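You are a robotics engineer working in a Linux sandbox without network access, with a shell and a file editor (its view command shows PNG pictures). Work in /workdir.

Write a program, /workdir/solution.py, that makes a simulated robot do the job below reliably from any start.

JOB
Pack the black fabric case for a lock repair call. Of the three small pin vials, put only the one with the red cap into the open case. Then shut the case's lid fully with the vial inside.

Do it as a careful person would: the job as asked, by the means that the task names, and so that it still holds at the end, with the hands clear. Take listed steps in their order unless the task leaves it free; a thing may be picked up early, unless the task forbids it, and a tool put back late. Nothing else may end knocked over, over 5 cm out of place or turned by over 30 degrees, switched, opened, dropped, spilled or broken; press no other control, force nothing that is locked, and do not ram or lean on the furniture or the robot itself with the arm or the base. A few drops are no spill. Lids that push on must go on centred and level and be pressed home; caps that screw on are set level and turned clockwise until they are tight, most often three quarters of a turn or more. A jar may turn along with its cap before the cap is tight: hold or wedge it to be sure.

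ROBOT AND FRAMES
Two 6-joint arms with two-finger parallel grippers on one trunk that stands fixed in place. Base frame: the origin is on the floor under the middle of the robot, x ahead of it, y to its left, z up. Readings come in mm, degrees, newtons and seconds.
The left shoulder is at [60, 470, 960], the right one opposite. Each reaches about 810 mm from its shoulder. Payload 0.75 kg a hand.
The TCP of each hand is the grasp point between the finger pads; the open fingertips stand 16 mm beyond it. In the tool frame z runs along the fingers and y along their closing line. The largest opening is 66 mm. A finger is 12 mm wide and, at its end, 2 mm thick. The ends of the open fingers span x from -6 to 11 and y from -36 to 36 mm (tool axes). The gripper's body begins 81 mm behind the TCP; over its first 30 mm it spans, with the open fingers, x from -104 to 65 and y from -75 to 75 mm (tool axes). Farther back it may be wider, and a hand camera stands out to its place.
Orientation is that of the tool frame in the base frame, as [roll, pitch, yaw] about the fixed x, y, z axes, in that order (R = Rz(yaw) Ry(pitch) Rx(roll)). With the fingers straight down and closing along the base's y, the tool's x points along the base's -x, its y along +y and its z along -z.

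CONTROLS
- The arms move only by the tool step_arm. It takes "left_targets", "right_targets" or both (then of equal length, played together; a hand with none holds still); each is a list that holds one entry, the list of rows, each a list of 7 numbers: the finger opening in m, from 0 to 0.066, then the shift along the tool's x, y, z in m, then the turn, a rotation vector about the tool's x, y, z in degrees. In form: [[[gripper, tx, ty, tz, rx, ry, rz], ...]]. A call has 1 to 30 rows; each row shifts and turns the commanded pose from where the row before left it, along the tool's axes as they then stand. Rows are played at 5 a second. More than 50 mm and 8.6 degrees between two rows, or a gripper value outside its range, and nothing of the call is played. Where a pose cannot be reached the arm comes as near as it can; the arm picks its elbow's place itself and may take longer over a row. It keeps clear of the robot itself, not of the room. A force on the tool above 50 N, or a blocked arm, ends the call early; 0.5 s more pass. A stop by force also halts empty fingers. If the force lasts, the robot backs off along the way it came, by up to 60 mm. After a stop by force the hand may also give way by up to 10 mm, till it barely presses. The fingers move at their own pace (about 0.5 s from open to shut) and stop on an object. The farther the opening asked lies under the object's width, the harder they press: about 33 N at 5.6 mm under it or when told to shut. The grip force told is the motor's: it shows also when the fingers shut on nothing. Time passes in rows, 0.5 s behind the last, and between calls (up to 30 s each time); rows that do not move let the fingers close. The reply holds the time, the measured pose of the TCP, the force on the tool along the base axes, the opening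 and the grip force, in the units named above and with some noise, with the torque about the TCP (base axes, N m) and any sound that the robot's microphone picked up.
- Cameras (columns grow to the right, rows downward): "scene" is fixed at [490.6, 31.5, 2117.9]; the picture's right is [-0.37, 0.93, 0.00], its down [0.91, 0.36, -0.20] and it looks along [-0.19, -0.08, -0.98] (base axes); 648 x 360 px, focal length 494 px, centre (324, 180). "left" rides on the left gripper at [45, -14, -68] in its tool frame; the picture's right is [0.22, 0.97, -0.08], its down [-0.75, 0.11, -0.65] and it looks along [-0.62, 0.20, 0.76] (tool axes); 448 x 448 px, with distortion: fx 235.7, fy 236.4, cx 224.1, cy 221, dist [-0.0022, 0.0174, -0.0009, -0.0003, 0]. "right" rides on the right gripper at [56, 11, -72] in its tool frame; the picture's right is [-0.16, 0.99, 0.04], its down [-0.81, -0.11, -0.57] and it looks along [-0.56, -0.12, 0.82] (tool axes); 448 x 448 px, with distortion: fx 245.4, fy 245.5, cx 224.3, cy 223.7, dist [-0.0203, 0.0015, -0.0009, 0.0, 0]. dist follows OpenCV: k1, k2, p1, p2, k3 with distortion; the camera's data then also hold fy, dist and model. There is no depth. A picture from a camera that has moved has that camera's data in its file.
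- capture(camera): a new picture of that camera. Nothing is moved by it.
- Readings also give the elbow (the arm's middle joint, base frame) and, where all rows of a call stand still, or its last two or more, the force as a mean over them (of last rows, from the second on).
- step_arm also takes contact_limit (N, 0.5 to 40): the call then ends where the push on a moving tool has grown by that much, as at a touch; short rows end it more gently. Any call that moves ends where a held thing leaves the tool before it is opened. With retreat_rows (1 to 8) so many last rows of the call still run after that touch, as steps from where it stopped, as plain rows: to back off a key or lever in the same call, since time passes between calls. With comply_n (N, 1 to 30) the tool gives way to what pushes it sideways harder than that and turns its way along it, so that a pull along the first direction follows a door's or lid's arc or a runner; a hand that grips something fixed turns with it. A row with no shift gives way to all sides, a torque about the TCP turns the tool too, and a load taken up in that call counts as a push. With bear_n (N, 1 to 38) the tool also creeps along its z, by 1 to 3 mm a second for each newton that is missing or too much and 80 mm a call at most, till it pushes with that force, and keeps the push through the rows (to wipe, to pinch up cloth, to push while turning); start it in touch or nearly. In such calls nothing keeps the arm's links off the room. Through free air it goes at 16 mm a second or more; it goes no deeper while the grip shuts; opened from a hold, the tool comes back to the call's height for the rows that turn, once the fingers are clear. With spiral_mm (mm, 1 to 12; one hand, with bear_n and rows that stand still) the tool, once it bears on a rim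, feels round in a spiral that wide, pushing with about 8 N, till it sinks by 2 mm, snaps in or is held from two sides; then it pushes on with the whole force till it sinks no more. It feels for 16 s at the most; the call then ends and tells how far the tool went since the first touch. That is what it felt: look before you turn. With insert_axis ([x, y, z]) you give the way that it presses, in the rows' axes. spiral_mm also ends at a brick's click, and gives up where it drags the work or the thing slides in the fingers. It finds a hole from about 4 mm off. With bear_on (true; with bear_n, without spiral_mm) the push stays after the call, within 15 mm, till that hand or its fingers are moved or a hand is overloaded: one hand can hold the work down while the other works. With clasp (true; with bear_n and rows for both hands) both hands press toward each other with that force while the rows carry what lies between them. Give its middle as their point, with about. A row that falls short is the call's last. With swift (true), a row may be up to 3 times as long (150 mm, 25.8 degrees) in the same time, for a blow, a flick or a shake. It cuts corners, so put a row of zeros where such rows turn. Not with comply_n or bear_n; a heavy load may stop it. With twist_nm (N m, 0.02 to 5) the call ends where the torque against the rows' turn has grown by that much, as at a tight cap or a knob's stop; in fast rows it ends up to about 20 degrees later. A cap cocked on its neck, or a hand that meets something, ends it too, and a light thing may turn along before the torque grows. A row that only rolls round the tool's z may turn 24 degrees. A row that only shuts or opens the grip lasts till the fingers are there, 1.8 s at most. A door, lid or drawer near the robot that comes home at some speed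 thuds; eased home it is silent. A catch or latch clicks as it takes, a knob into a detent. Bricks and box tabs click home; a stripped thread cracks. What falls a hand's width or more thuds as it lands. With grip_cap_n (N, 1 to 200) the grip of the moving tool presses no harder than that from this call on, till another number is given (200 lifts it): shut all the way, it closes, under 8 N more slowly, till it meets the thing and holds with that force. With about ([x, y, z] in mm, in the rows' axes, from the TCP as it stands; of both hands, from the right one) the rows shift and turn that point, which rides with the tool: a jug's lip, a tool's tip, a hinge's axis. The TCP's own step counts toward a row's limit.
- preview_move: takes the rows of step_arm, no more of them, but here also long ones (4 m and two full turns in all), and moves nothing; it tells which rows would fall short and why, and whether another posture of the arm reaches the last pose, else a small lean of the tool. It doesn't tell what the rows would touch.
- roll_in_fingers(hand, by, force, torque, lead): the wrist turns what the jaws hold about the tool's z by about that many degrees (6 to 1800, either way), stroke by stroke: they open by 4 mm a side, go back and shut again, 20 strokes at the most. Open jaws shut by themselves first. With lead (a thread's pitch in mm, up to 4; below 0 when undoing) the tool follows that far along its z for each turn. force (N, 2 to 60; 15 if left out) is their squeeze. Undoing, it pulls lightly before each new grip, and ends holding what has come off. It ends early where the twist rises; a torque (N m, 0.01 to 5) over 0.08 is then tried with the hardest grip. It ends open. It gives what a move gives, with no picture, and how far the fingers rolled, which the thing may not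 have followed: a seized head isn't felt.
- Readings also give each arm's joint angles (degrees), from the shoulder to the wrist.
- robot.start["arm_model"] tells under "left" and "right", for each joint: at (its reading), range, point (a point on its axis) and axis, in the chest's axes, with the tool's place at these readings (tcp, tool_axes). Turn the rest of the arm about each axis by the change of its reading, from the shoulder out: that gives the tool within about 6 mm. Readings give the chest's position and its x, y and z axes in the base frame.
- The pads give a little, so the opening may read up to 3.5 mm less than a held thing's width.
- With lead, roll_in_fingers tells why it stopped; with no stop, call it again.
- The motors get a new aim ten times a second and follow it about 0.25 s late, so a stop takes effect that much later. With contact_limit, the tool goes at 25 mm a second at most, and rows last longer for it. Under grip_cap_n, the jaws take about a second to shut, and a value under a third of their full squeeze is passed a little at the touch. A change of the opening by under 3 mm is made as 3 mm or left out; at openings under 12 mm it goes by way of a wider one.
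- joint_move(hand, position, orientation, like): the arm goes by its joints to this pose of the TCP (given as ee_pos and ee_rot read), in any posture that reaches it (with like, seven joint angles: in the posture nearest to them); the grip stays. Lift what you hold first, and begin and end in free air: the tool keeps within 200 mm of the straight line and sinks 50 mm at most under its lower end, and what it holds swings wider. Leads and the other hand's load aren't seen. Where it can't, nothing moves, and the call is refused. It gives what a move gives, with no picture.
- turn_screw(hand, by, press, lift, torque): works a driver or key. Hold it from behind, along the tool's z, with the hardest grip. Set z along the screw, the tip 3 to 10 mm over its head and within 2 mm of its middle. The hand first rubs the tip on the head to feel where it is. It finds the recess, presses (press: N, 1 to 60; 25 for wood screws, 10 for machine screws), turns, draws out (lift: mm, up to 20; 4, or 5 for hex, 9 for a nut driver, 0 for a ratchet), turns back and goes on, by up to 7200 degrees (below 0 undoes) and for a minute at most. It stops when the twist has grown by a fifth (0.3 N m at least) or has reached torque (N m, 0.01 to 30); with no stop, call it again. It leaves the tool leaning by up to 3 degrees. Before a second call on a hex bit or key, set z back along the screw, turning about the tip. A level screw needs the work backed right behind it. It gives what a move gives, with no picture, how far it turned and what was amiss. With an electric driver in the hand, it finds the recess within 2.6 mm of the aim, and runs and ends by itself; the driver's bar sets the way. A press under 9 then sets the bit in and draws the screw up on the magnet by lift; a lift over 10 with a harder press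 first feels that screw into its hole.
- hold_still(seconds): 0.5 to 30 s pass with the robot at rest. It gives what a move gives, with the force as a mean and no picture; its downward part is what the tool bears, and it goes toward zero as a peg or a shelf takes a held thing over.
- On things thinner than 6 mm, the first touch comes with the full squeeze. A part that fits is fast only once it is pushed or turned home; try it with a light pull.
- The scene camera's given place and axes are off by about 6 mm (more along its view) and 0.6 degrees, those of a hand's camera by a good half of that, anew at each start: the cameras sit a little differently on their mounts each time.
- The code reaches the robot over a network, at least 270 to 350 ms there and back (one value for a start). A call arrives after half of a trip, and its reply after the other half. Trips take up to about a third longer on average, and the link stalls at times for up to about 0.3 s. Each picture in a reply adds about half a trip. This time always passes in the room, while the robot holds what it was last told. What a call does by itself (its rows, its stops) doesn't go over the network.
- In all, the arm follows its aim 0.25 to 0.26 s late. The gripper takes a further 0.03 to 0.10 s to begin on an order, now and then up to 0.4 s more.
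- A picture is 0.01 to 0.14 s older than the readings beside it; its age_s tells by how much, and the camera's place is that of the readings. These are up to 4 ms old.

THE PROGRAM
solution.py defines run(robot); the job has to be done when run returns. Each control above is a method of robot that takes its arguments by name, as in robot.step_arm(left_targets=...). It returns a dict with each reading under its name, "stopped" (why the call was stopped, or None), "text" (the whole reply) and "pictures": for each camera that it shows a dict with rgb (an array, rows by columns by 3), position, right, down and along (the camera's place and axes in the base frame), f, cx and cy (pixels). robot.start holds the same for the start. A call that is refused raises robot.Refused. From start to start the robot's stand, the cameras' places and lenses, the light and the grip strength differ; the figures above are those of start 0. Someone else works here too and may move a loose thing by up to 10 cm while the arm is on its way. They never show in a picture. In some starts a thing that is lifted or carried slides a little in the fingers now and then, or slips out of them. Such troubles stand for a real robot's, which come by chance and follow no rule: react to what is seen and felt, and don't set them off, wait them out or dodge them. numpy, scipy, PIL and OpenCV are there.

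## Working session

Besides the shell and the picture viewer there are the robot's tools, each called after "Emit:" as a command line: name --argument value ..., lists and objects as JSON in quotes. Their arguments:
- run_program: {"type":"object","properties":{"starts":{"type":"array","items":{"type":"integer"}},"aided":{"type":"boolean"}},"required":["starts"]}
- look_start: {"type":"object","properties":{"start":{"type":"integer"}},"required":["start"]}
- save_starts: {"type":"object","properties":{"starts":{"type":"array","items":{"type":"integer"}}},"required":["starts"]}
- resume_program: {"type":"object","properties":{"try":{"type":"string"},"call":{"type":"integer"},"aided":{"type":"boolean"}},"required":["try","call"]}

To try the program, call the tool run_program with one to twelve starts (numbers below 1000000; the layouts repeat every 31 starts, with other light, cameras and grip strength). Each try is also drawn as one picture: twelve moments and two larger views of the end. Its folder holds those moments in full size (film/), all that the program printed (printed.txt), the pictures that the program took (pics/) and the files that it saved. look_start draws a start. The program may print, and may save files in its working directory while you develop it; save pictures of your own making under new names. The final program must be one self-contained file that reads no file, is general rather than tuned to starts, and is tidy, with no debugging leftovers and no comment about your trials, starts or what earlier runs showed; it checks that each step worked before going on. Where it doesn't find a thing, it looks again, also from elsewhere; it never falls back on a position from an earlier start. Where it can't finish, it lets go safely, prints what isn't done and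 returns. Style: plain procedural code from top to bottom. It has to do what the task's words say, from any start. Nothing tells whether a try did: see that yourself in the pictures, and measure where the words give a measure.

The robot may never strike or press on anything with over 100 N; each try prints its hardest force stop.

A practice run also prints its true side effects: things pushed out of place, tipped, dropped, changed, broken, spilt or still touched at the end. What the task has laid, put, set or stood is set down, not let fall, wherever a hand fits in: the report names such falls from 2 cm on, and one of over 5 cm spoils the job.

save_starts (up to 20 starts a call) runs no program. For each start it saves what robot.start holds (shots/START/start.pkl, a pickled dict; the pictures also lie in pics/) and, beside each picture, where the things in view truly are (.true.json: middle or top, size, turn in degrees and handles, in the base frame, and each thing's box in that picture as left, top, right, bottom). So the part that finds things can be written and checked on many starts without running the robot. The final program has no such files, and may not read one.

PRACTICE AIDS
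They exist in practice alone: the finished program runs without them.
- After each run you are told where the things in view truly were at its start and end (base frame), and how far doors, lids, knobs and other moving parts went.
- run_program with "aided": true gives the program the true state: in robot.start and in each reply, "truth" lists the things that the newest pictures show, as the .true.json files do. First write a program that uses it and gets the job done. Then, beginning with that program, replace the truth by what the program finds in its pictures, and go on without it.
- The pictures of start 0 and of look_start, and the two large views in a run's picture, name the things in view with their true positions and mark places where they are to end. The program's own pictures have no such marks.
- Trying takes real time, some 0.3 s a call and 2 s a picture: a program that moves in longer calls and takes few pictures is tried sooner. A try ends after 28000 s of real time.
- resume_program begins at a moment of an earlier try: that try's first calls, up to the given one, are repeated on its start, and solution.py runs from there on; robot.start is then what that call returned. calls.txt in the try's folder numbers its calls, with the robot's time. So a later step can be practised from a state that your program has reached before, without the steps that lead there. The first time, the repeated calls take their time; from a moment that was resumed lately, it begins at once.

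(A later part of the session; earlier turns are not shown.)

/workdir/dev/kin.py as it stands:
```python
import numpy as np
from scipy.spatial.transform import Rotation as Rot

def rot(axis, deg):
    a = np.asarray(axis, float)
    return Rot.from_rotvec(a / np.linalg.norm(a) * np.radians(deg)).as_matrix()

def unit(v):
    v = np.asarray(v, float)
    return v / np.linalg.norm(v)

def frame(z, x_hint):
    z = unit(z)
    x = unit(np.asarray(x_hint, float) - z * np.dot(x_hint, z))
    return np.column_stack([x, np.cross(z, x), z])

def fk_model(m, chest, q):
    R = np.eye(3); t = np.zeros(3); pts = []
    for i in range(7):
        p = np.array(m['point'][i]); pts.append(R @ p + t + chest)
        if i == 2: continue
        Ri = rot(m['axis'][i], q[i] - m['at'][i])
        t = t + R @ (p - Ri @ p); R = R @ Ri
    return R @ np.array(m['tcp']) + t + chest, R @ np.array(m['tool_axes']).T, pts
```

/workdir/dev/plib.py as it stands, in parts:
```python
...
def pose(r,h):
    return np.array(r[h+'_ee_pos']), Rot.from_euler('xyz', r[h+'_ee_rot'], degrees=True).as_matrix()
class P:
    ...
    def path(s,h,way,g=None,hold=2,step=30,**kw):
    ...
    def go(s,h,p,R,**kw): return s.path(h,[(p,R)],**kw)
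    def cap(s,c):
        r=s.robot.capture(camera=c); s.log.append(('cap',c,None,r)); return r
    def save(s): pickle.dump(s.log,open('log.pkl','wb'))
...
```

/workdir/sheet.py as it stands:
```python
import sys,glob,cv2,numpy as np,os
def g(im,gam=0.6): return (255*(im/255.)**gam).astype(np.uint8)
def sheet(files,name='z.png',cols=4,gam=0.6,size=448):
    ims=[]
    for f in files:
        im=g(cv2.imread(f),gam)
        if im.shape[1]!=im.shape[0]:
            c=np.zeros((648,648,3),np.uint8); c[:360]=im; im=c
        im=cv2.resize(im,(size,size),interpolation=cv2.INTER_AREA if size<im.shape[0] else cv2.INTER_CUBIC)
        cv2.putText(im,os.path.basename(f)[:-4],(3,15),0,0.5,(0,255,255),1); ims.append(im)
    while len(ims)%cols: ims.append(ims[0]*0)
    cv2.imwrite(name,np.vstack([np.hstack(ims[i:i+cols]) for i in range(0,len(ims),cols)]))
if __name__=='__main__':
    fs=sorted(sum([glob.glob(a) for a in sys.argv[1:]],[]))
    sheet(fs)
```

```bash
cd /workdir; cat > dev/probe4.py <<'E'
def run(robot):
    a=P(robot); T=robot.start['truth']
    top=[x for x in T if 'top' in x][0]; C=np.array(top['top'])-[0,0,12]; lid=[x for x in T if 'pivot' in x][0]
    Rc=rot([0,0,1],top['yaw']); A=lid['now']
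    W=lambda *p: C+Rc@np.array(p,float)
    def gp(ang,x,r=120,n=26):
        t=np.radians(ang); u=np.array([0,-np.cos(t),np.sin(t)]); nn=np.array([0,np.sin(t),np.cos(t)])
        return W(*(np.array([x,98,43])+r*u+n*nn)),Rc@frame([1,0,0],-u)
    h='left' if gp(60,-320)[0][1]>0 else 'right'
    sy=1 if h=='left' else -1
    p,R=gp(A,-215)
    p0,R0=a.cmd[h]
    if top['yaw']>-20:
        mid=np.array([p[0]+20,sy*250,1250.])
        a.path(h,[(mid,rot([0,0,1],-sy*20)@rot([0,1,0],-55)@D)])
        a.path(h,[(p+[0,0,90],R),(p,R)])
    else:
        a.path(h,[(p0+[-60,0,100],rot([0,0,1],-30)@rot([0,1,0],-50)@D),(p+[0,0,60],R),(p,R)])
    a.cap(h)
    def settle(p,R):
        r=a.go(h,p,R,step=10)
        for i in range(2):
            pm,Rm=pose(r,h); pc,Rcm=a.cmd[h]
            r=a.go(h,pc+0.8*(p-pm),Rot.from_rotvec(0.8*Rot.from_matrix(R@Rm.T).as_rotvec()).as_matrix()@Rcm)
        pm,Rm=pose(r,h); print('settled',np.round(pm-p,1),r[h+'_joint angles']); return a.cmd[h][0]-p
    d=settle(*gp(A,-175)); a.cap(h)
    p,R=gp(A,-126); r=a.go(h,p+d,R,step=8); a.cap(h); a.cap('scene')
    r=a.go(h,p+d,R,g=0.03,hold=3); a.cap(h); print('grip',r[h+'_grip_width'],r[h+'_gripper_force'])
    for angs in ((95,85,70),(60,50,40,30,22)):
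        r=a.path(h,[(gp(x,-126)[0]+d,gp(x,-126)[1]) for x in angs],step=6); a.cap(h); s=a.cap('scene')
        print(angs[-1],r[h+'_grip_width'],r[h+'_wrist_force'],r['stopped'],[(x['now'],np.round(Rc.T@(np.array(x['pivot'])-W(0,98,43))).tolist()) for x in s['truth'] if 'pivot' in x])
    p,R=a.cmd[h]
    r=a.go(h,p,R,g=0.066,hold=3); r=a.go(h,p-70*R[:,2],R,step=6,hold=4); print([l for l in r['text'].split('\n') if 'heard' in l]); a.cap(h)
    a.save()
E
cat dev/kin.py dev/plib.py dev/probe4.py > solution.py
```

```text
(no output)
```

Emit:
run_program --starts '[24,29,18]' --aided true

```text
start 24: the program ran to its end; ended at 36 s after 21 calls; force stops 0; side effects: none; picture: runs/006_start24/film.png
truly, at the start (base frame, mm): pin vial middle [388.0, 274.0, 965.0], turned 2.0 degrees; programmer case top [446.0, -15.0, 966.0], turned 2.0 degrees; programmer case lid middle [442.0, 141.0, 1080.0], turned to 110.0 degrees (shut 0.0, open 110.0); pin vial middle [445.0, 365.0, 965.0], turned 2.0 degrees; pin vial middle [508.0, 277.0, 965.0], turned 2.0 degrees
truly, at the end (base frame, mm): pin vial middle [388.0, 274.0, 965.0], turned 2.0 degrees; programmer case top [477.0, -25.0, 966.0], turned -2.0 degrees; programmer case lid middle [483.0, 130.0, 1080.0], turned to 110.0 degrees (shut 0.0, open 110.0); programmer case middle [477.0, -25.0, 975.0], turned -2.0 degrees; top tool cabinet drawer middle [414.0, 85.0, 867.0], slid to 0.0 (shut 0.0, open 375.0); second tool cabinet drawer middle [414.0, 85.0, 773.0], slid to 0.0 (shut 0.0, open 375.0); pin vial middle [508.0, 277.0, 965.0], turned 2.0 degrees; third tool cabinet drawer middle [414.0, 85.0, 680.0], slid to 0.0 (shut 0.0, open 375.0); pin vial middle [445.0, 365.0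, 965.0], turned 2.0 degrees
truly, parts that move: programmer case lid turns from 0 (shut) to 110 (open) degrees: 110 at the start, 110 to 110 on the way, 110 at the end; top tool cabinet drawer slides from 0 (shut) to 375 (open) mm: 0 at the start, 0 to 0 on the way, 0 at the end; second tool cabinet drawer slides from 0 (shut) to 375 (open) mm: 0 at the start, 0 to 0 on the way, 0 at the end; third tool cabinet drawer slides from 0 (shut) to 375 (open) mm: 0 at the start, 0 to 0 on the way, 0 at the end
settled [-0.2 -2.1 -2.6] [89.0, 4.0, 0.0, 117.5, -89.5, 90.8, 141.0]
grip 29.9 0.0
70 29.9 [-0.4, 14.1, -1.8] None [(110.0, [38.0, -11.0, 0.0])]
22 29.9 [-0.6, 18.0, -0.2] None [(110.0, [38.0, -11.0, 0.0])]
[]

start 29: the program ran to its end; ended at 36 s after 21 calls; force stops 0; side effects: none; picture: runs/006_start29/film.png
truly, at the start (base frame, mm): pin vial middle [472.0, 134.0, 963.0], turned -6.0 degrees; programmer case top [491.0, -160.0, 963.0], turned -6.0 degrees; programmer case lid middle [508.0, -5.0, 1077.0], turned to 110.0 degrees (shut 0.0, open 110.0); pin vial middle [541.0, 217.0, 963.0], turned -6.0 degrees; programmer case middle [491.0, -160.0, 972.0], turned -6.0 degrees
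truly, at the end (base frame, mm): pin vial middle [472.0, 134.0, 963.0], turned -6.0 degrees; programmer case top [484.0, -182.0, 963.0], turned -14.0 degrees; programmer case lid middle [492.0, -149.0, 1073.0], turned to 36.9 degrees (shut 0.0, open 110.0); programmer case middle [484.0, -182.0, 972.0], turned -14.0 degrees; top tool cabinet drawer middle [473.0, -58.0, 863.0], slid to 0.0 (shut 0.0, open 375.0); second tool cabinet drawer middle [473.0, -58.0, 770.0], slid to 0.0 (shut 0.0, open 375.0); pin vial middle [591.0, 122.0, 963.0], turned -6.0 degrees; pin vial middle [541.0, 217.0, 963.0], turned -6.0 degrees; third tool cabinet drawer middle [473.0, -58.0, 677.0], slid to 0.0 (shut 0.0, open 375.0)
truly, parts that move: programmer case lid turns from 0 (shut) to 110 (open) degrees: 110 at the start, 36.9 to 110 on the way, 36.9 at the end; top tool cabinet drawer slides from 0 (shut) to 375 (open) mm: 0 at the start, 0 to 0 on the way, 0 at the end; second tool cabinet drawer slides from 0 (shut) to 375 (open) mm: 0 at the start, 0 to 0 on the way, 0 at the end; third tool cabinet drawer slides from 0 (shut) to 375 (open) mm: 0 at the start, 0 to 0 on the way, 0 at the end
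settled [ 0.4  0.4 -2. ] [81.6, 36.4, 0.0, 67.0, -90.5, 87.7, 83.0]
grip 34.6 12.2
70 34.6 [2.2, 5.7, -1.5] None [(76.0, [-0.0, -18.0, -1.0])]
22 33.2 [4.4, 17.1, -3.6] None [(36.9, [9.0, -24.0, -1.0])]
[]

start 18: the program ran to its end; ended at 32 s after 20 calls; force stops 0; side effects: none; picture: runs/006_start18/film.png
truly, at the start (base frame, mm): pin vial middle [567.0, -438.0, 969.0], turned -42.0 degrees; programmer case top [409.0, -689.0, 970.0], turned -42.0 degrees; programmer case lid middle [513.0, -573.0, 1084.0], turned to 110.0 degrees (shut 0.0, open 110.0); programmer case middle [409.0, -689.0, 979.0], turned -42.0 degrees; top tool cabinet drawer middle [455.0, -595.0, 871.0], slid to 0.0 (shut 0.0, open 375.0); pin vial middle [656.0, -518.0, 969.0], turned -42.0 degrees; pin vial middle [671.0, -411.0, 969.0], turned -42.0 degrees; second tool cabinet drawer middle [455.0, -595.0, 777.0], slid to 0.0 (shut 0.0, open 375.0)
truly, at the end (base frame, mm): pin vial middle [567.0, -438.0, 969.0], turned -42.0 degrees; programmer case top [397.0, -696.0, 970.0], turned -45.0 degrees; programmer case lid middle [421.0, -672.0, 1080.0], turned to 36.9 degrees (shut 0.0, open 110.0); programmer case middle [397.0, -696.0, 979.0], turned -45.0 degrees; top tool cabinet drawer middle [455.0, -595.0, 871.0], slid to 0.0 (shut 0.0, open 375.0); pin vial middle [656.0, -518.0, 969.0], turned -42.0 degrees; pin vial middle [671.0, -411.0, 969.0], turned -42.0 degrees
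truly, parts that move: programmer case lid turns from 0 (shut) to 110 (open) degrees: 110 at the start, 36.9 to 110 on the way, 36.9 at the end; top tool cabinet drawer slides from 0 (shut) to 375 (open) mm: 0 at the start, 0 to 0 on the way, 0 at the end; second tool cabinet drawer slides from 0 (shut) to 375 (open) mm: 0 at the start, 0 to 0 on the way, 0 at the end
settled [-0.2  0.1 -0.5] [40.5, -14.5, 0.0, 136.9, -94.0, 83.6, 102.4]
grip 35.0 32.0
70 35.0 [12.4, 8.9, -1.3] None [(70.8, [0.0, -2.0, 0.0])]
22 35.0 [13.9, 5.2, -0.8] None [(37.5, [1.0, -14.0, 2.0])]
[]
```

```bash
cd /workdir; python3 - <<'E'
from sheet import *
fs=[]
for s,h in ((24,'left'),(29,'right'),(18,'right')):
    f=sorted(glob.glob(f'runs/006_start{s}/pics/*_{h}.png'))[1:]
    fs+=f[:6]
sheet(fs,cols=6,size=330,gam=0.5)
E
```

```text
(no output)
```

View /workdir/z.png

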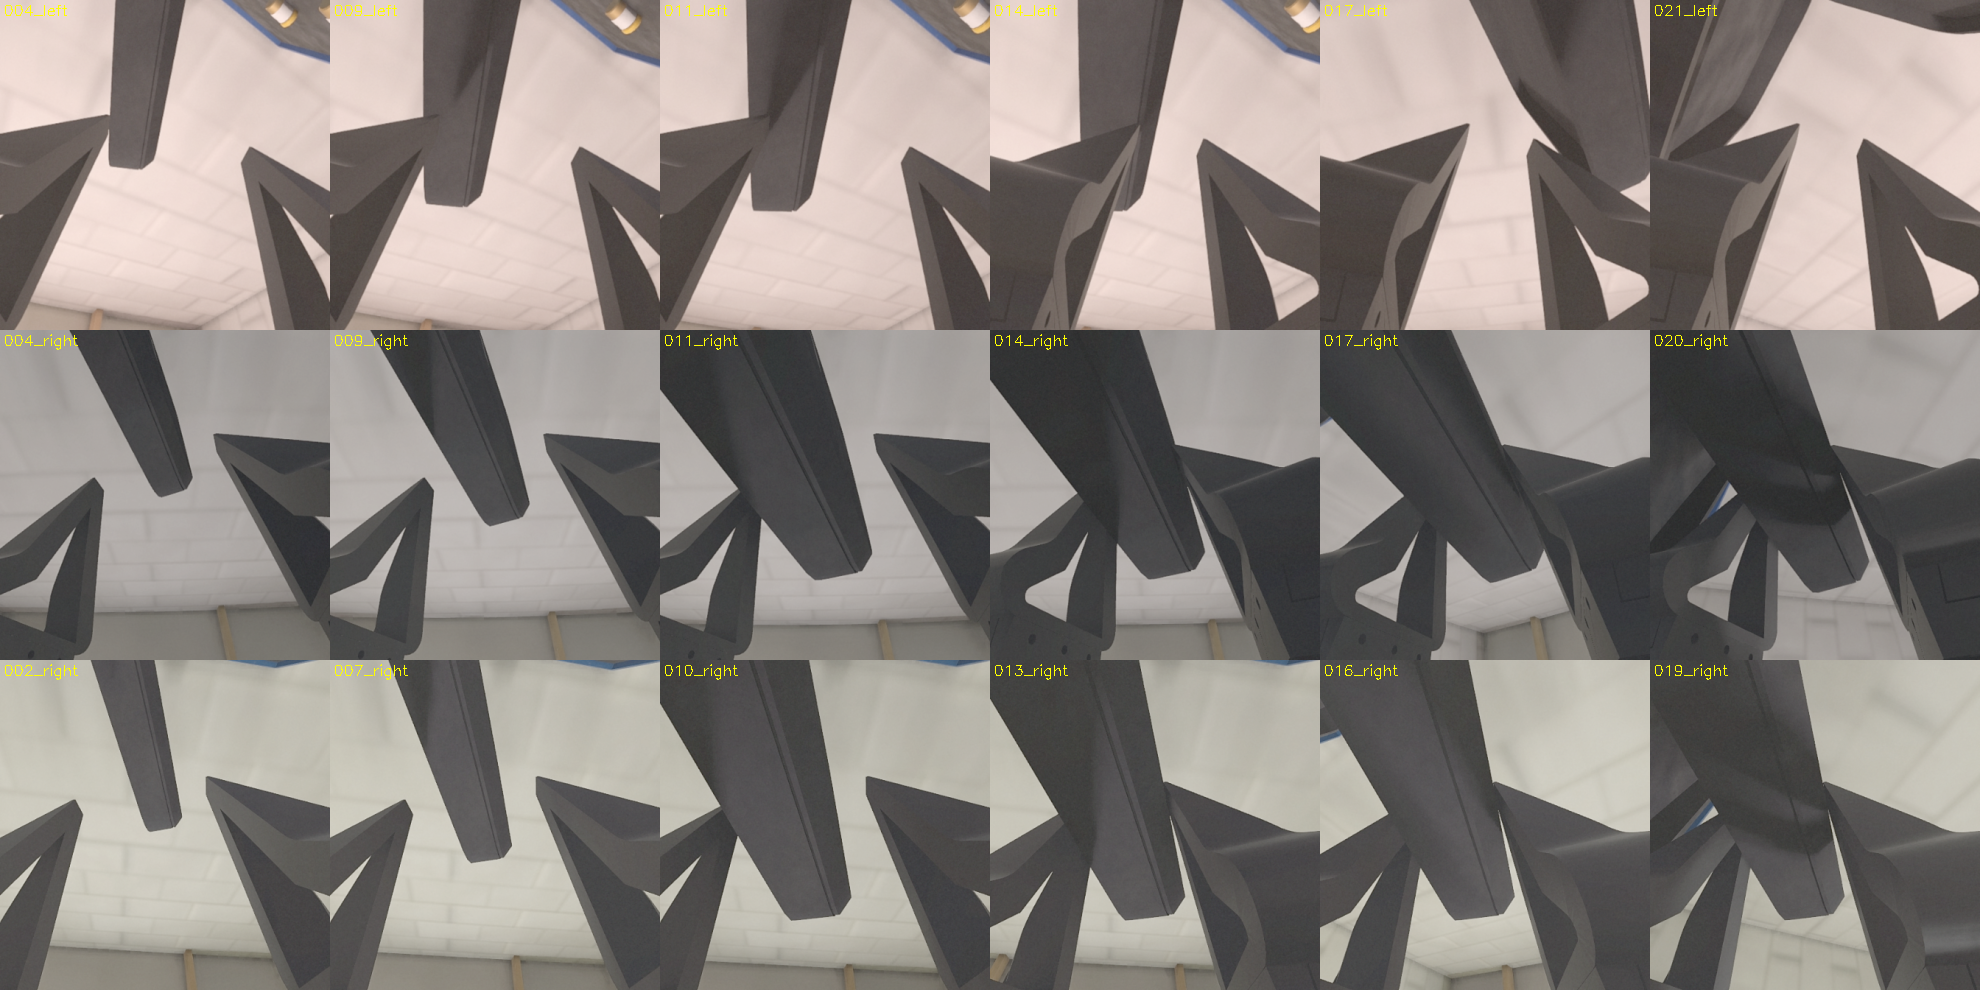

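```bash
cd /workdir/dev; cat > lg.py <<'E'
from util import *
for s in (29,18):
    L=pickle.load(open(f'/workdir/runs/006_start{s}/log.pkl','rb'))
    for h,p,R,r in L[-12:]:
        if h=='cap': continue
        pm=np.array(r[h+'_ee_pos']); Rm=Rot.from_euler('xyz',r[h+'_ee_rot'],degrees=True).as_matrix()
        print(s,np.round(p),np.round(pm-p,1),np.round(Rot.from_matrix(R.T@Rm).as_rotvec(degrees=True),1),r[h+'_joint angles'],r[h+'_grip_width'],r[h+'_moment'],[l for l in r['text'].split('\n') if not l.startswith(('left','right','chest','time'))])
E
python3 lg.py; cd ..; python3 - <<'E'
from sheet import *
fs=[sorted(glob.glob(f'runs/006_start{s}/pics/*_right.png'))[-1] for s in (29,18)]+[sorted(glob.glob(f'runs/006_start{s}/pics/*_scene.png'))[-1] for s in (29,)]
sheet(fs,cols=3,size=600,gam=0.5)
E
```

```text
29 [ 383.   15. 1101.] [-0.8  0.3 -4.4] [ 0.3  0.1 -1. ] [76.2, 37.4, 0.0, 65.1, -91.5, 82.7, 81.6] 34.6 [0.07, 0.17, -0.05] []
29 [ 375.  -66. 1119.] [ 0.3  6.5 -9.8] [-0.5 -0.5 -2. ] [74.8, 21.7, 0.0, 89.8, -94.1, 81.5, 129.7] 34.6 [-0.08, -0.17, 0.62] []
29 [ 366. -151. 1066.] [ 3.  24.7 11.6] [ -0.   -0.2 -15.4] [73.2, 13.4, 0.0, 108.9, -95.8, 80.9, 175.3] 33.2 [-0.06, -0.26, 0.03] []
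29 [ 366. -151. 1066.] [ 3.  24.5 11.5] [  0.   -0.1 -15.4] [73.1, 13.3, 0.0, 109.0, -95.8, 80.9, 175.3] 65.9 [0.0, 0.22, 0.23] []
29 [ 296. -144. 1066.] [ 4.4 24.3 11.8] [ -0.    0.  -15.4] [83.5, 12.2, 0.0, 110.6, -90.2, 89.6, 175.3] 65.9 [-0.01, 0.13, 0.36] []
18 [ 428. -482. 1106.] [-2.4 -0.7 -1. ] [0.1 0.3 0. ] [29.2, -12.0, 0.0, 134.3, -100.0, 74.2, 103.6] 35.0 [0.28, 0.2, 0.32] []
18 [ 373. -543. 1123.] [ 3.7  3.4 -4. ] [-0.2  0.7 -0.7] [20.8, -28.5, 0.0, 144.3, -102.2, 65.1, 137.6] 35.0 [-0.11, -0.13, -0.17] []
18 [ 316. -606. 1071.] [16.7 19.  24.2] [  0.2   0.5 -15.9] [7.4, -39.3, 0.0, 155.7, -110.6, 53.8, 175.1] 35.0 [-0.3, -0.43, -0.13] []
18 [ 316. -606. 1071.] [15.6 17.5 23.9] [  0.3   0.2 -15.5] [7.1, -39.3, 0.0, 155.8, -110.6, 53.9, 175.5] 66.0 [-0.09, -0.05, -0.07] []
18 [ 264. -559. 1071.] [15.  18.7 27.4] [  0.    0.1 -15.5] [41.8, -48.8, 0.0, 159.1, -92.1, 84.1, 162.8] 66.0 [0.02, 0.03, 0.4] []
```

View /workdir/z.png

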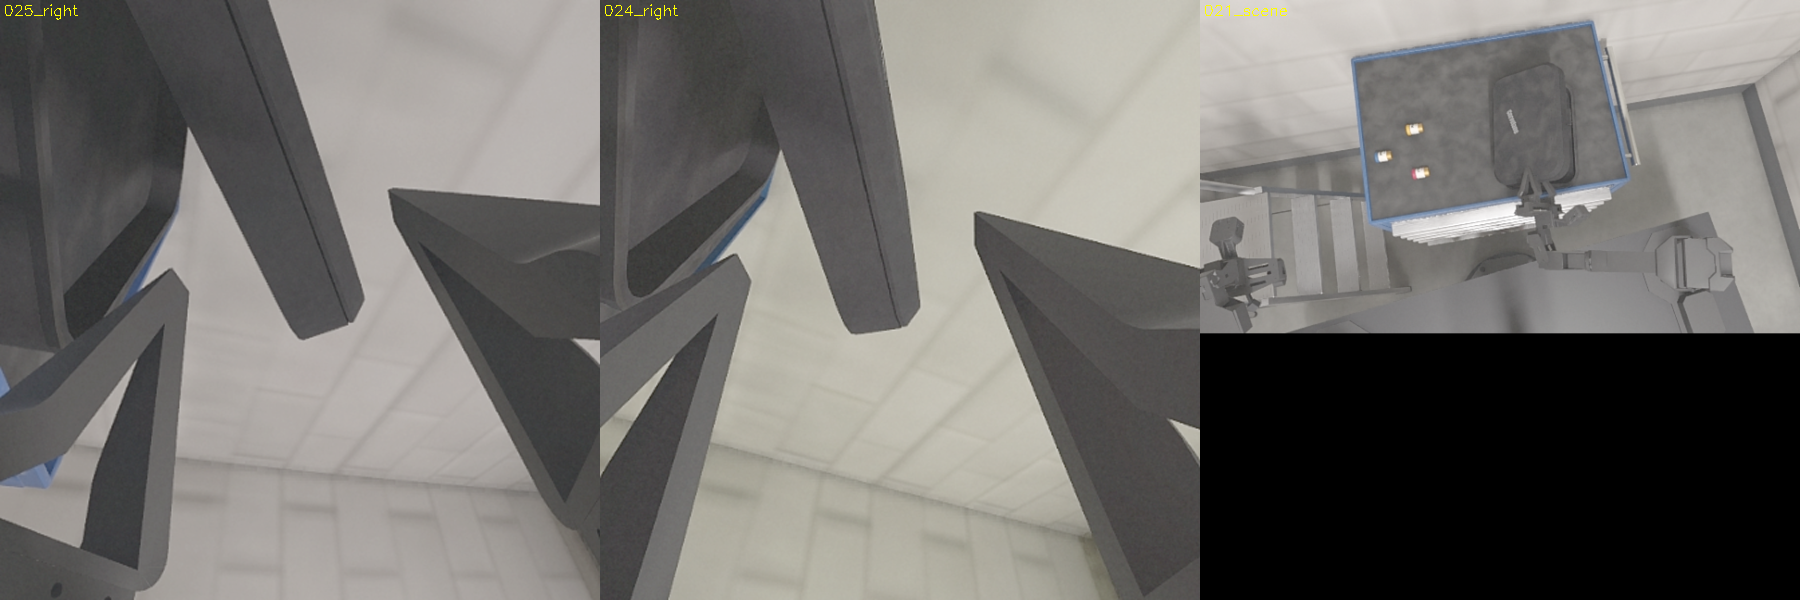

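```bash
cd /workdir/dev; cat > lag.py <<'E'
from util import *
S=pickle.load(open('/workdir/shots/0/start.pkl','rb'))
from scipy.optimize import least_squares
def ikn(h,p,R,q0):
    m=S['arm_model'][h]
    def f(x):
        q=np.insert(x,2,0); pp,RR,_=fk_model(m,np.array([0,0,960.]),q)
        return np.r_[pp-p,200*Rot.from_matrix(RR@R.T).as_rotvec()]
    return least_squares(f,np.delete(q0,2)).x
for run in ('003_start0','004_start7','006_start29'):
    L=pickle.load(open(f'/workdir/runs/{run}/log.pkl','rb')); last={}
    for h,p,R,r in L[:38]:
        if h=='cap' or r['stopped']: continue
        q=np.array(r[h+'_joint angles']); pm=np.array(r[h+'_ee_pos']); Rm=Rot.from_euler('xyz',r[h+'_ee_rot'],degrees=True).as_matrix()
        qc=ikn(h,p,R,q); qm=ikn(h,pm,Rm,q)
        d=qm-last.get(h,qm); last[h]=qm
        print(h[0],'lag',' '.join(f'{x:5.1f}' for x in qc-qm),' moved',' '.join(f'{x:6.1f}' for x in d),' fkerr',np.round(np.abs(qm-np.delete(q,2)).max(),1))
    print()
E
python3 lag.py
```

```text
r lag   0.0   0.2  -0.2  -0.0  -0.1  -0.1  moved    0.0    0.0    0.0    0.0    0.0    0.0  fkerr 0.1
r lag   0.0   0.2  -0.2  -0.0  -0.1  -0.1  moved    0.0    0.0    0.0    0.0    0.0    0.0  fkerr 0.1
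r lag   0.0   0.2  -0.2  -0.0  -0.1  -0.1  moved    0.0    0.0    0.0    0.0    0.0    0.0  fkerr 0.1
r lag   0.0   0.2  -0.2  -0.0  -0.1  -0.1  moved    0.0    0.0    0.0    0.0    0.0    0.0  fkerr 0.1
r lag  -0.1  -0.1   0.4   0.1  -0.1  -0.4  moved   34.7   32.6  -40.1   -0.1    7.2  -10.1  fkerr 0.1
r lag  -0.0  -1.4   2.5   0.3  -1.3  -0.0  moved    6.2   19.9  -18.1   -0.2   -1.4    5.8  fkerr 0.2
r lag  -0.3  -1.5   0.0   0.5  -0.0  -0.1  moved   -8.2  -37.0   63.1   13.9  -51.4  -24.7  fkerr 0.1
r lag  -0.2  -0.9   0.1   0.4   0.3  -0.1  moved  -16.3  -18.7    4.0    6.2   17.7  -11.1  fkerr 0.1
l lag  -0.1   0.0  -0.2   0.6  -0.2  -0.5  moved    0.0    0.0    0.0    0.0    0.0    0.0  fkerr 0.1
l lag  -0.2   0.3   0.1   0.6  -0.0  -0.5  moved    3.8    1.9   14.0    0.2  -17.0   -2.7  fkerr 0.1
l lag  -0.4  -0.8  -1.2   0.6   0.6   0.0  moved   -7.6   -0.9  -23.2    0.9   26.9    2.4  fkerr 0.1
l lag  -0.5  -0.9   0.4   0.6  -0.4  -0.0  moved    5.5  -32.6   23.1    5.0  -33.1   31.5  fkerr 0.1
r lag  -0.7  -0.8  -0.2   0.9  -0.3  -0.3  moved   14.8   -6.6   -0.5    7.2  -23.2   12.0  fkerr 0.1
l lag  -0.3   0.2  -0.7   1.1   0.3  -0.2  moved   14.5   23.8   -7.8   48.7  -19.8  -43.4  fkerr 0.2
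r lag  -0.0   0.2  -0.5   0.7   0.4   0.1  moved   10.1   19.9   -4.0   51.4  -16.2  -45.5  fkerr 0.2
r lag  -0.2  -0.0  -0.0   0.9   0.3   0.3  moved    0.2    0.2   -0.5   -0.1    0.1   89.7  fkerr 0.1

l lag   0.1   0.5  -0.7   0.1   0.2  -0.5  moved    0.0    0.0    0.0    0.0    0.0    0.0  fkerr 0.1
l lag  -0.3   0.5   0.2   0.2  -0.1  -0.2  moved   12.3    0.0   12.7   -1.6  -16.8    4.7  fkerr 0.1
l lag  -0.4   0.3  -0.6   0.5   0.2  -0.3  moved   -1.8    7.4   -6.8   -0.1    0.7   -1.5  fkerr 0.1
l lag  -0.3  -1.7   0.6   0.3  -0.1  -0.1  moved    1.8   -5.3    6.4    0.0   -0.8    1.4  fkerr 0.1
l lag  -0.3  -0.9   0.2   0.6  -0.2  -0.5  moved   -0.0   -0.3    9.5    0.4   -8.6   -3.6  fkerr 0.1
l lag  -0.2  -1.2  -0.5   0.3   0.0   0.2  moved   -0.1   -0.2   -8.4   -0.3    8.5    3.3  fkerr 0.0
l lag   0.2   0.4   0.5   0.6  -0.4  -0.1  moved    5.1    1.4    9.5    0.3  -14.1   -0.3  fkerr 0.1
l lag  -0.2  -0.1  -0.3   0.2   0.2   0.1  moved    2.2    3.3    5.8    1.6   -8.5   -2.1  fkerr 0.1
l lag  -0.2  -0.1  -0.2   0.6  -0.2  -0.5  moved    0.0    0.0   -0.1   -0.4    0.5    0.6  fkerr 0.1
l lag  -0.2  -1.5  -0.1   0.5  -0.2  -0.4  moved   -0.0   -0.2   -4.1   -1.0    4.9    2.5  fkerr 0.1
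l lag  -0.2   0.2   1.0   0.9  -0.6  -1.0  moved   -0.0   -0.1    2.9    0.6   -4.5   -2.0  fkerr 0.1
l lag  -0.2   0.2   1.0   0.9  -0.6  -1.0  moved   -0.0    0.0   -0.0    0.0    0.0   -0.0  fkerr 0.1
l lag  -0.4  -1.7   0.3   0.3  -0.4  -0.5  moved   -7.1   -3.8  -14.8   -1.2   22.1    1.9  fkerr 0.0
l lag  -0.1  -0.0   0.2   0.5  -0.3   0.2  moved   -0.3    0.3  -15.4   -0.0   12.3    4.9  fkerr 0.0
l lag   0.3  -1.1   0.5   0.4  -0.2  -0.1  moved    8.9  -16.1   47.2   60.4  -58.9  -25.6  fkerr 0.1
l lag  -0.0   0.5  -0.8   0.1  -0.1   0.2  moved   10.0    1.2   -9.9  -19.5   -6.7   23.5  fkerr 0.0
l lag  -0.0   0.3   0.0   1.7  -0.2  -1.1  moved    5.6    3.6   -7.8  -15.5   -1.6   16.7  fkerr 0.1
l lag  -0.2   0.3  -0.3   1.5   0.2  -1.2  moved    5.2    4.3   -6.7  -12.9   -0.4   14.3  fkerr 0.2
l lag  -0.1   0.5  -0.6   1.2  -0.0  -0.7  moved    4.4    4.7   -6.6  -10.7    1.6   11.3  fkerr 0.2
l lag  -0.4   0.2  -0.6   1.5   0.3  -0.9  moved    3.9    5.5   -6.7   -8.6    1.8    9.2  fkerr 0.1

r lag  -1.1   0.2   0.4   1.0  -0.7  -0.7  moved    0.0    0.0    0.0    0.0    0.0    0.0  fkerr 0.1
r lag   0.1  -0.3   0.3   0.2   0.1   0.2  moved   26.4   64.3  -28.7  -55.2   23.7   43.6  fkerr 0.1
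r lag  -0.1  -0.3   0.1  -0.1  -0.2   0.1  moved   -4.2    0.0    0.2   -0.7   -4.0    0.1  fkerr 0.1
r lag  -0.1  -0.4   0.1  -0.2  -0.3   0.3  moved   -0.0   -0.0    0.0   -0.0   -0.0   -0.1  fkerr 0.1
r lag  -0.1  -0.7   0.2  -0.1  -0.3   0.6  moved   -0.1    0.0   -0.0   -0.1   -0.1   -0.1  fkerr 0.1
r lag  -0.1  -0.4  -0.3  -0.2  -0.4   0.4  moved   -5.3    0.8   -1.6   -0.9   -5.0   -1.2  fkerr 0.1
r lag  -0.1  -0.5  -0.0  -0.1  -0.4   0.5  moved   -0.0    0.1   -0.3   -0.1   -0.0   -0.2  fkerr 0.0
r lag  -0.2  -1.8   0.3   0.9  -0.2   0.4  moved   -1.4  -15.7   24.7   -2.5   -1.3   48.2  fkerr 0.1
r lag  -0.7  -2.7   6.7  -1.1  -0.3  19.5  moved   -1.7   -8.2   19.0   -1.7   -0.5   45.5  fkerr 0.1
r lag  -0.7  -2.7   6.6  -1.1  -0.2  19.5  moved   -0.0   -0.1    0.1    0.0   -0.1   -0.0  fkerr 0.1
r lag   0.3  -2.6   6.6   0.1   0.2  19.4  moved   10.4   -1.2    1.7    5.5    8.7    0.1  fkerr 0.1
```

```bash
cd /workdir; ls; ls dev runs; cat dev/kin.py dev/plib.py dev/util.py
```

```text
dev
m0.png
m1.png
m2.png
mont.py
pics
runs
sheet.py
shots
solution.py
start0
summ.py
z.png
zoom.py
dev:
feas.py
kin.py
lag.py
lg.py
ov.py
plib.py
probe1.py
probe2.py
probe3.py
probe4.py
tips.py
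util.py

runs:
003_start0
004_start1
004_start7
005_start1
005_start10
005_start19
005_start24
005_start26
005_start28
005_start32
005_start63
006_start18
006_start24
006_start29
import numpy as np
from scipy.spatial.transform import Rotation as Rot

def rot(axis, deg):
    a = np.asarray(axis, float)
    return Rot.from_rotvec(a / np.linalg.norm(a) * np.radians(deg)).as_matrix()

def unit(v):
    v = np.asarray(v, float)
    return v / np.linalg.norm(v)

def frame(z, x_hint):
    z = unit(z)
    x = unit(np.asarray(x_hint, float) - z * np.dot(x_hint, z))
    return np.column_stack([x, np.cross(z, x), z])

def fk_model(m, chest, q):
    R = np.eye(3); t = np.zeros(3); pts = []
    for i in range(7):
        p = np.array(m['point'][i]); pts.append(R @ p + t + chest)
        if i == 2: continue
        Ri = rot(m['axis'][i], q[i] - m['at'][i])
        t = t + R @ (p - Ri @ p); R = R @ Ri
    return R @ np.array(m['tcp']) + t + chest, R @ np.array(m['tool_axes']).T, pts
import pickle
VERB=False
def pose(r,h):
    return np.array(r[h+'_ee_pos']), Rot.from_euler('xyz', r[h+'_ee_rot'], degrees=True).as_matrix()
class P:
    def __init__(s,robot):
        s.robot=robot; s.log=[]; S=robot.start
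        s.cmd={h:pose(S,h) for h in ('left','right')}; s.g={'left':.066,'right':.066}
    def path(s,h,way,g=None,hold=2,step=30,**kw):
        if g is not None: s.g[h]=g
        g=s.g[h]
        rows=[]
        p0,R0=s.cmd[h]
        for p,R in way:
            p=np.array(p,float)
            rv=Rot.from_matrix(R0.T@R).as_rotvec()
            n=int(max(1,np.ceil(np.linalg.norm(p-p0)/step),np.ceil(np.degrees(np.linalg.norm(rv))/7)))
            Rc=R0
            for i in range(n):
                rows.append([g,*(Rc.T@(p-p0)/n/1000),*np.degrees(rv/n)])
                Rc=Rc@Rot.from_rotvec(rv/n).as_matrix()
            p0,R0=p,R
        rows+=[[g,0,0,0,0,0,0]]*hold
        for i in range(0,len(rows),30):
            r=s.robot.step_arm(**{h+'_targets':[[[float(x) for x in w] for w in rows[i:i+30]]]},**kw)
            if r['stopped']: break
        s.cmd[h]=(p,R)
        pm,Rm=pose(r,h)
        if VERB: print("go",h,np.round(p),'err',np.round(pm-p,1),np.round(Rot.from_matrix(Rm@R.T).as_rotvec(degrees=True),1),r['stopped'],r[h+'_wrist_force'],'w',r[h+'_grip_width'],r[h+'_gripper_force'],r['time_s'],[l for l in r['text'].split('\n') if not l.startswith(('left','right','chest','time'))])
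        s.log.append((h,p,R,r))
        return r
    def go(s,h,p,R,**kw): return s.path(h,[(p,R)],**kw)
    def cap(s,c):
        r=s.robot.capture(camera=c); s.log.append(('cap',c,None,r)); return r
    def save(s): pickle.dump(s.log,open('log.pkl','wb'))
D=frame([0,0,-1],[-1,0,0])
import sys,json,pickle,cv2
sys.path.insert(0,'/workdir/dev')
from kin import *
def loadpic(base):
    c=json.load(open(base+'.json'))
    c={k:(np.array(v,float) if isinstance(v,list) else v) for k,v in c.items()}
    c['rgb']=cv2.imread(base+'.png')[:,:,::-1].copy()
    return c
def camR(c): 
    M=np.column_stack([c['right'],c['down'],c['along']]); u,_,vt=np.linalg.svd(M); return u@vt
def proj(c,P):
    q=(np.atleast_2d(P)-c['position'])@camR(c)
    z=np.where(q[:,2]>1,q[:,2],np.nan)
    x,y=q[:,0]/z,q[:,1]/z
    if 'dist' in c:
        k1,k2,p1,p2,k3=c['dist']; r=x*x+y*y; s=1+k1*r+k2*r*r+k3*r**3
        x,y=x*s+2*p1*x*y+p2*(r+2*x*x), y*s+p1*(r+2*y*y)+2*p2*x*y
        x[r>3]=np.nan
    return np.column_stack([x*c['f']+c['cx'],y*c.get('fy',c['f'])+c['cy']])
def ray(c,uv):
    uv=np.atleast_2d(uv).astype(float)
    K=np.array([[c['f'],0,c['cx']],[0,c.get('fy',c['f']),c['cy']],[0,0,1]])
    n=cv2.undistortPoints(uv[:,None],K,np.array(c.get('dist',np.zeros(5)),float))[:,0]
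    return np.column_stack([n,np.ones(len(n))])@camR(c).T
def onz(c,uv,z):
    d=ray(c,uv); return c['position']+d*((z-c['position'][2])/d[:,2])[:,None]
def rr(hx,hy,r,n=8):
    P=[]
    for k,(sx,sy) in enumerate(((1,1),(-1,1),(-1,-1),(1,-1))):
        for a in np.linspace(0,90,n)+90*k:
            P.append([sx*(hx-r)+r*np.cos(np.radians(a)),sy*(hy-r)+r*np.sin(np.radians(a))])
    P=np.array(P+P[:1]); Q=[]
    for a,b in zip(P[:-1],P[1:]): Q+=list(np.linspace(a,b,max(1,int(np.linalg.norm(b-a)/4)),endpoint=False))
    return np.array(Q)
def gam(im,g=0.6): return (255*(im/255.)**g).astype(np.uint8)
def truth(s):
    t=json.load(open(f'/workdir/shots/{s}/pics/000_scene.true.json'))['things']
    top=[x for x in t if 'top' in x][0]; lid=[x for x in t if 'pivot' in x][0]
    v=[x for x in t if x['name']=='pin vial']
    ax=-np.array(lid['axis']); 
    return dict(C=np.array(top['top'])-[0,0,12],yaw=top['yaw'],lid=lid['now'],vials=v)
def dots(im,uv,col,k=1):
    for u,v in uv:
        if np.isfinite(u) and abs(u)<5000 and abs(v)<5000: cv2.circle(im,(int((u+.5)*k),int((v+.5)*k)),1,col,-1)
```

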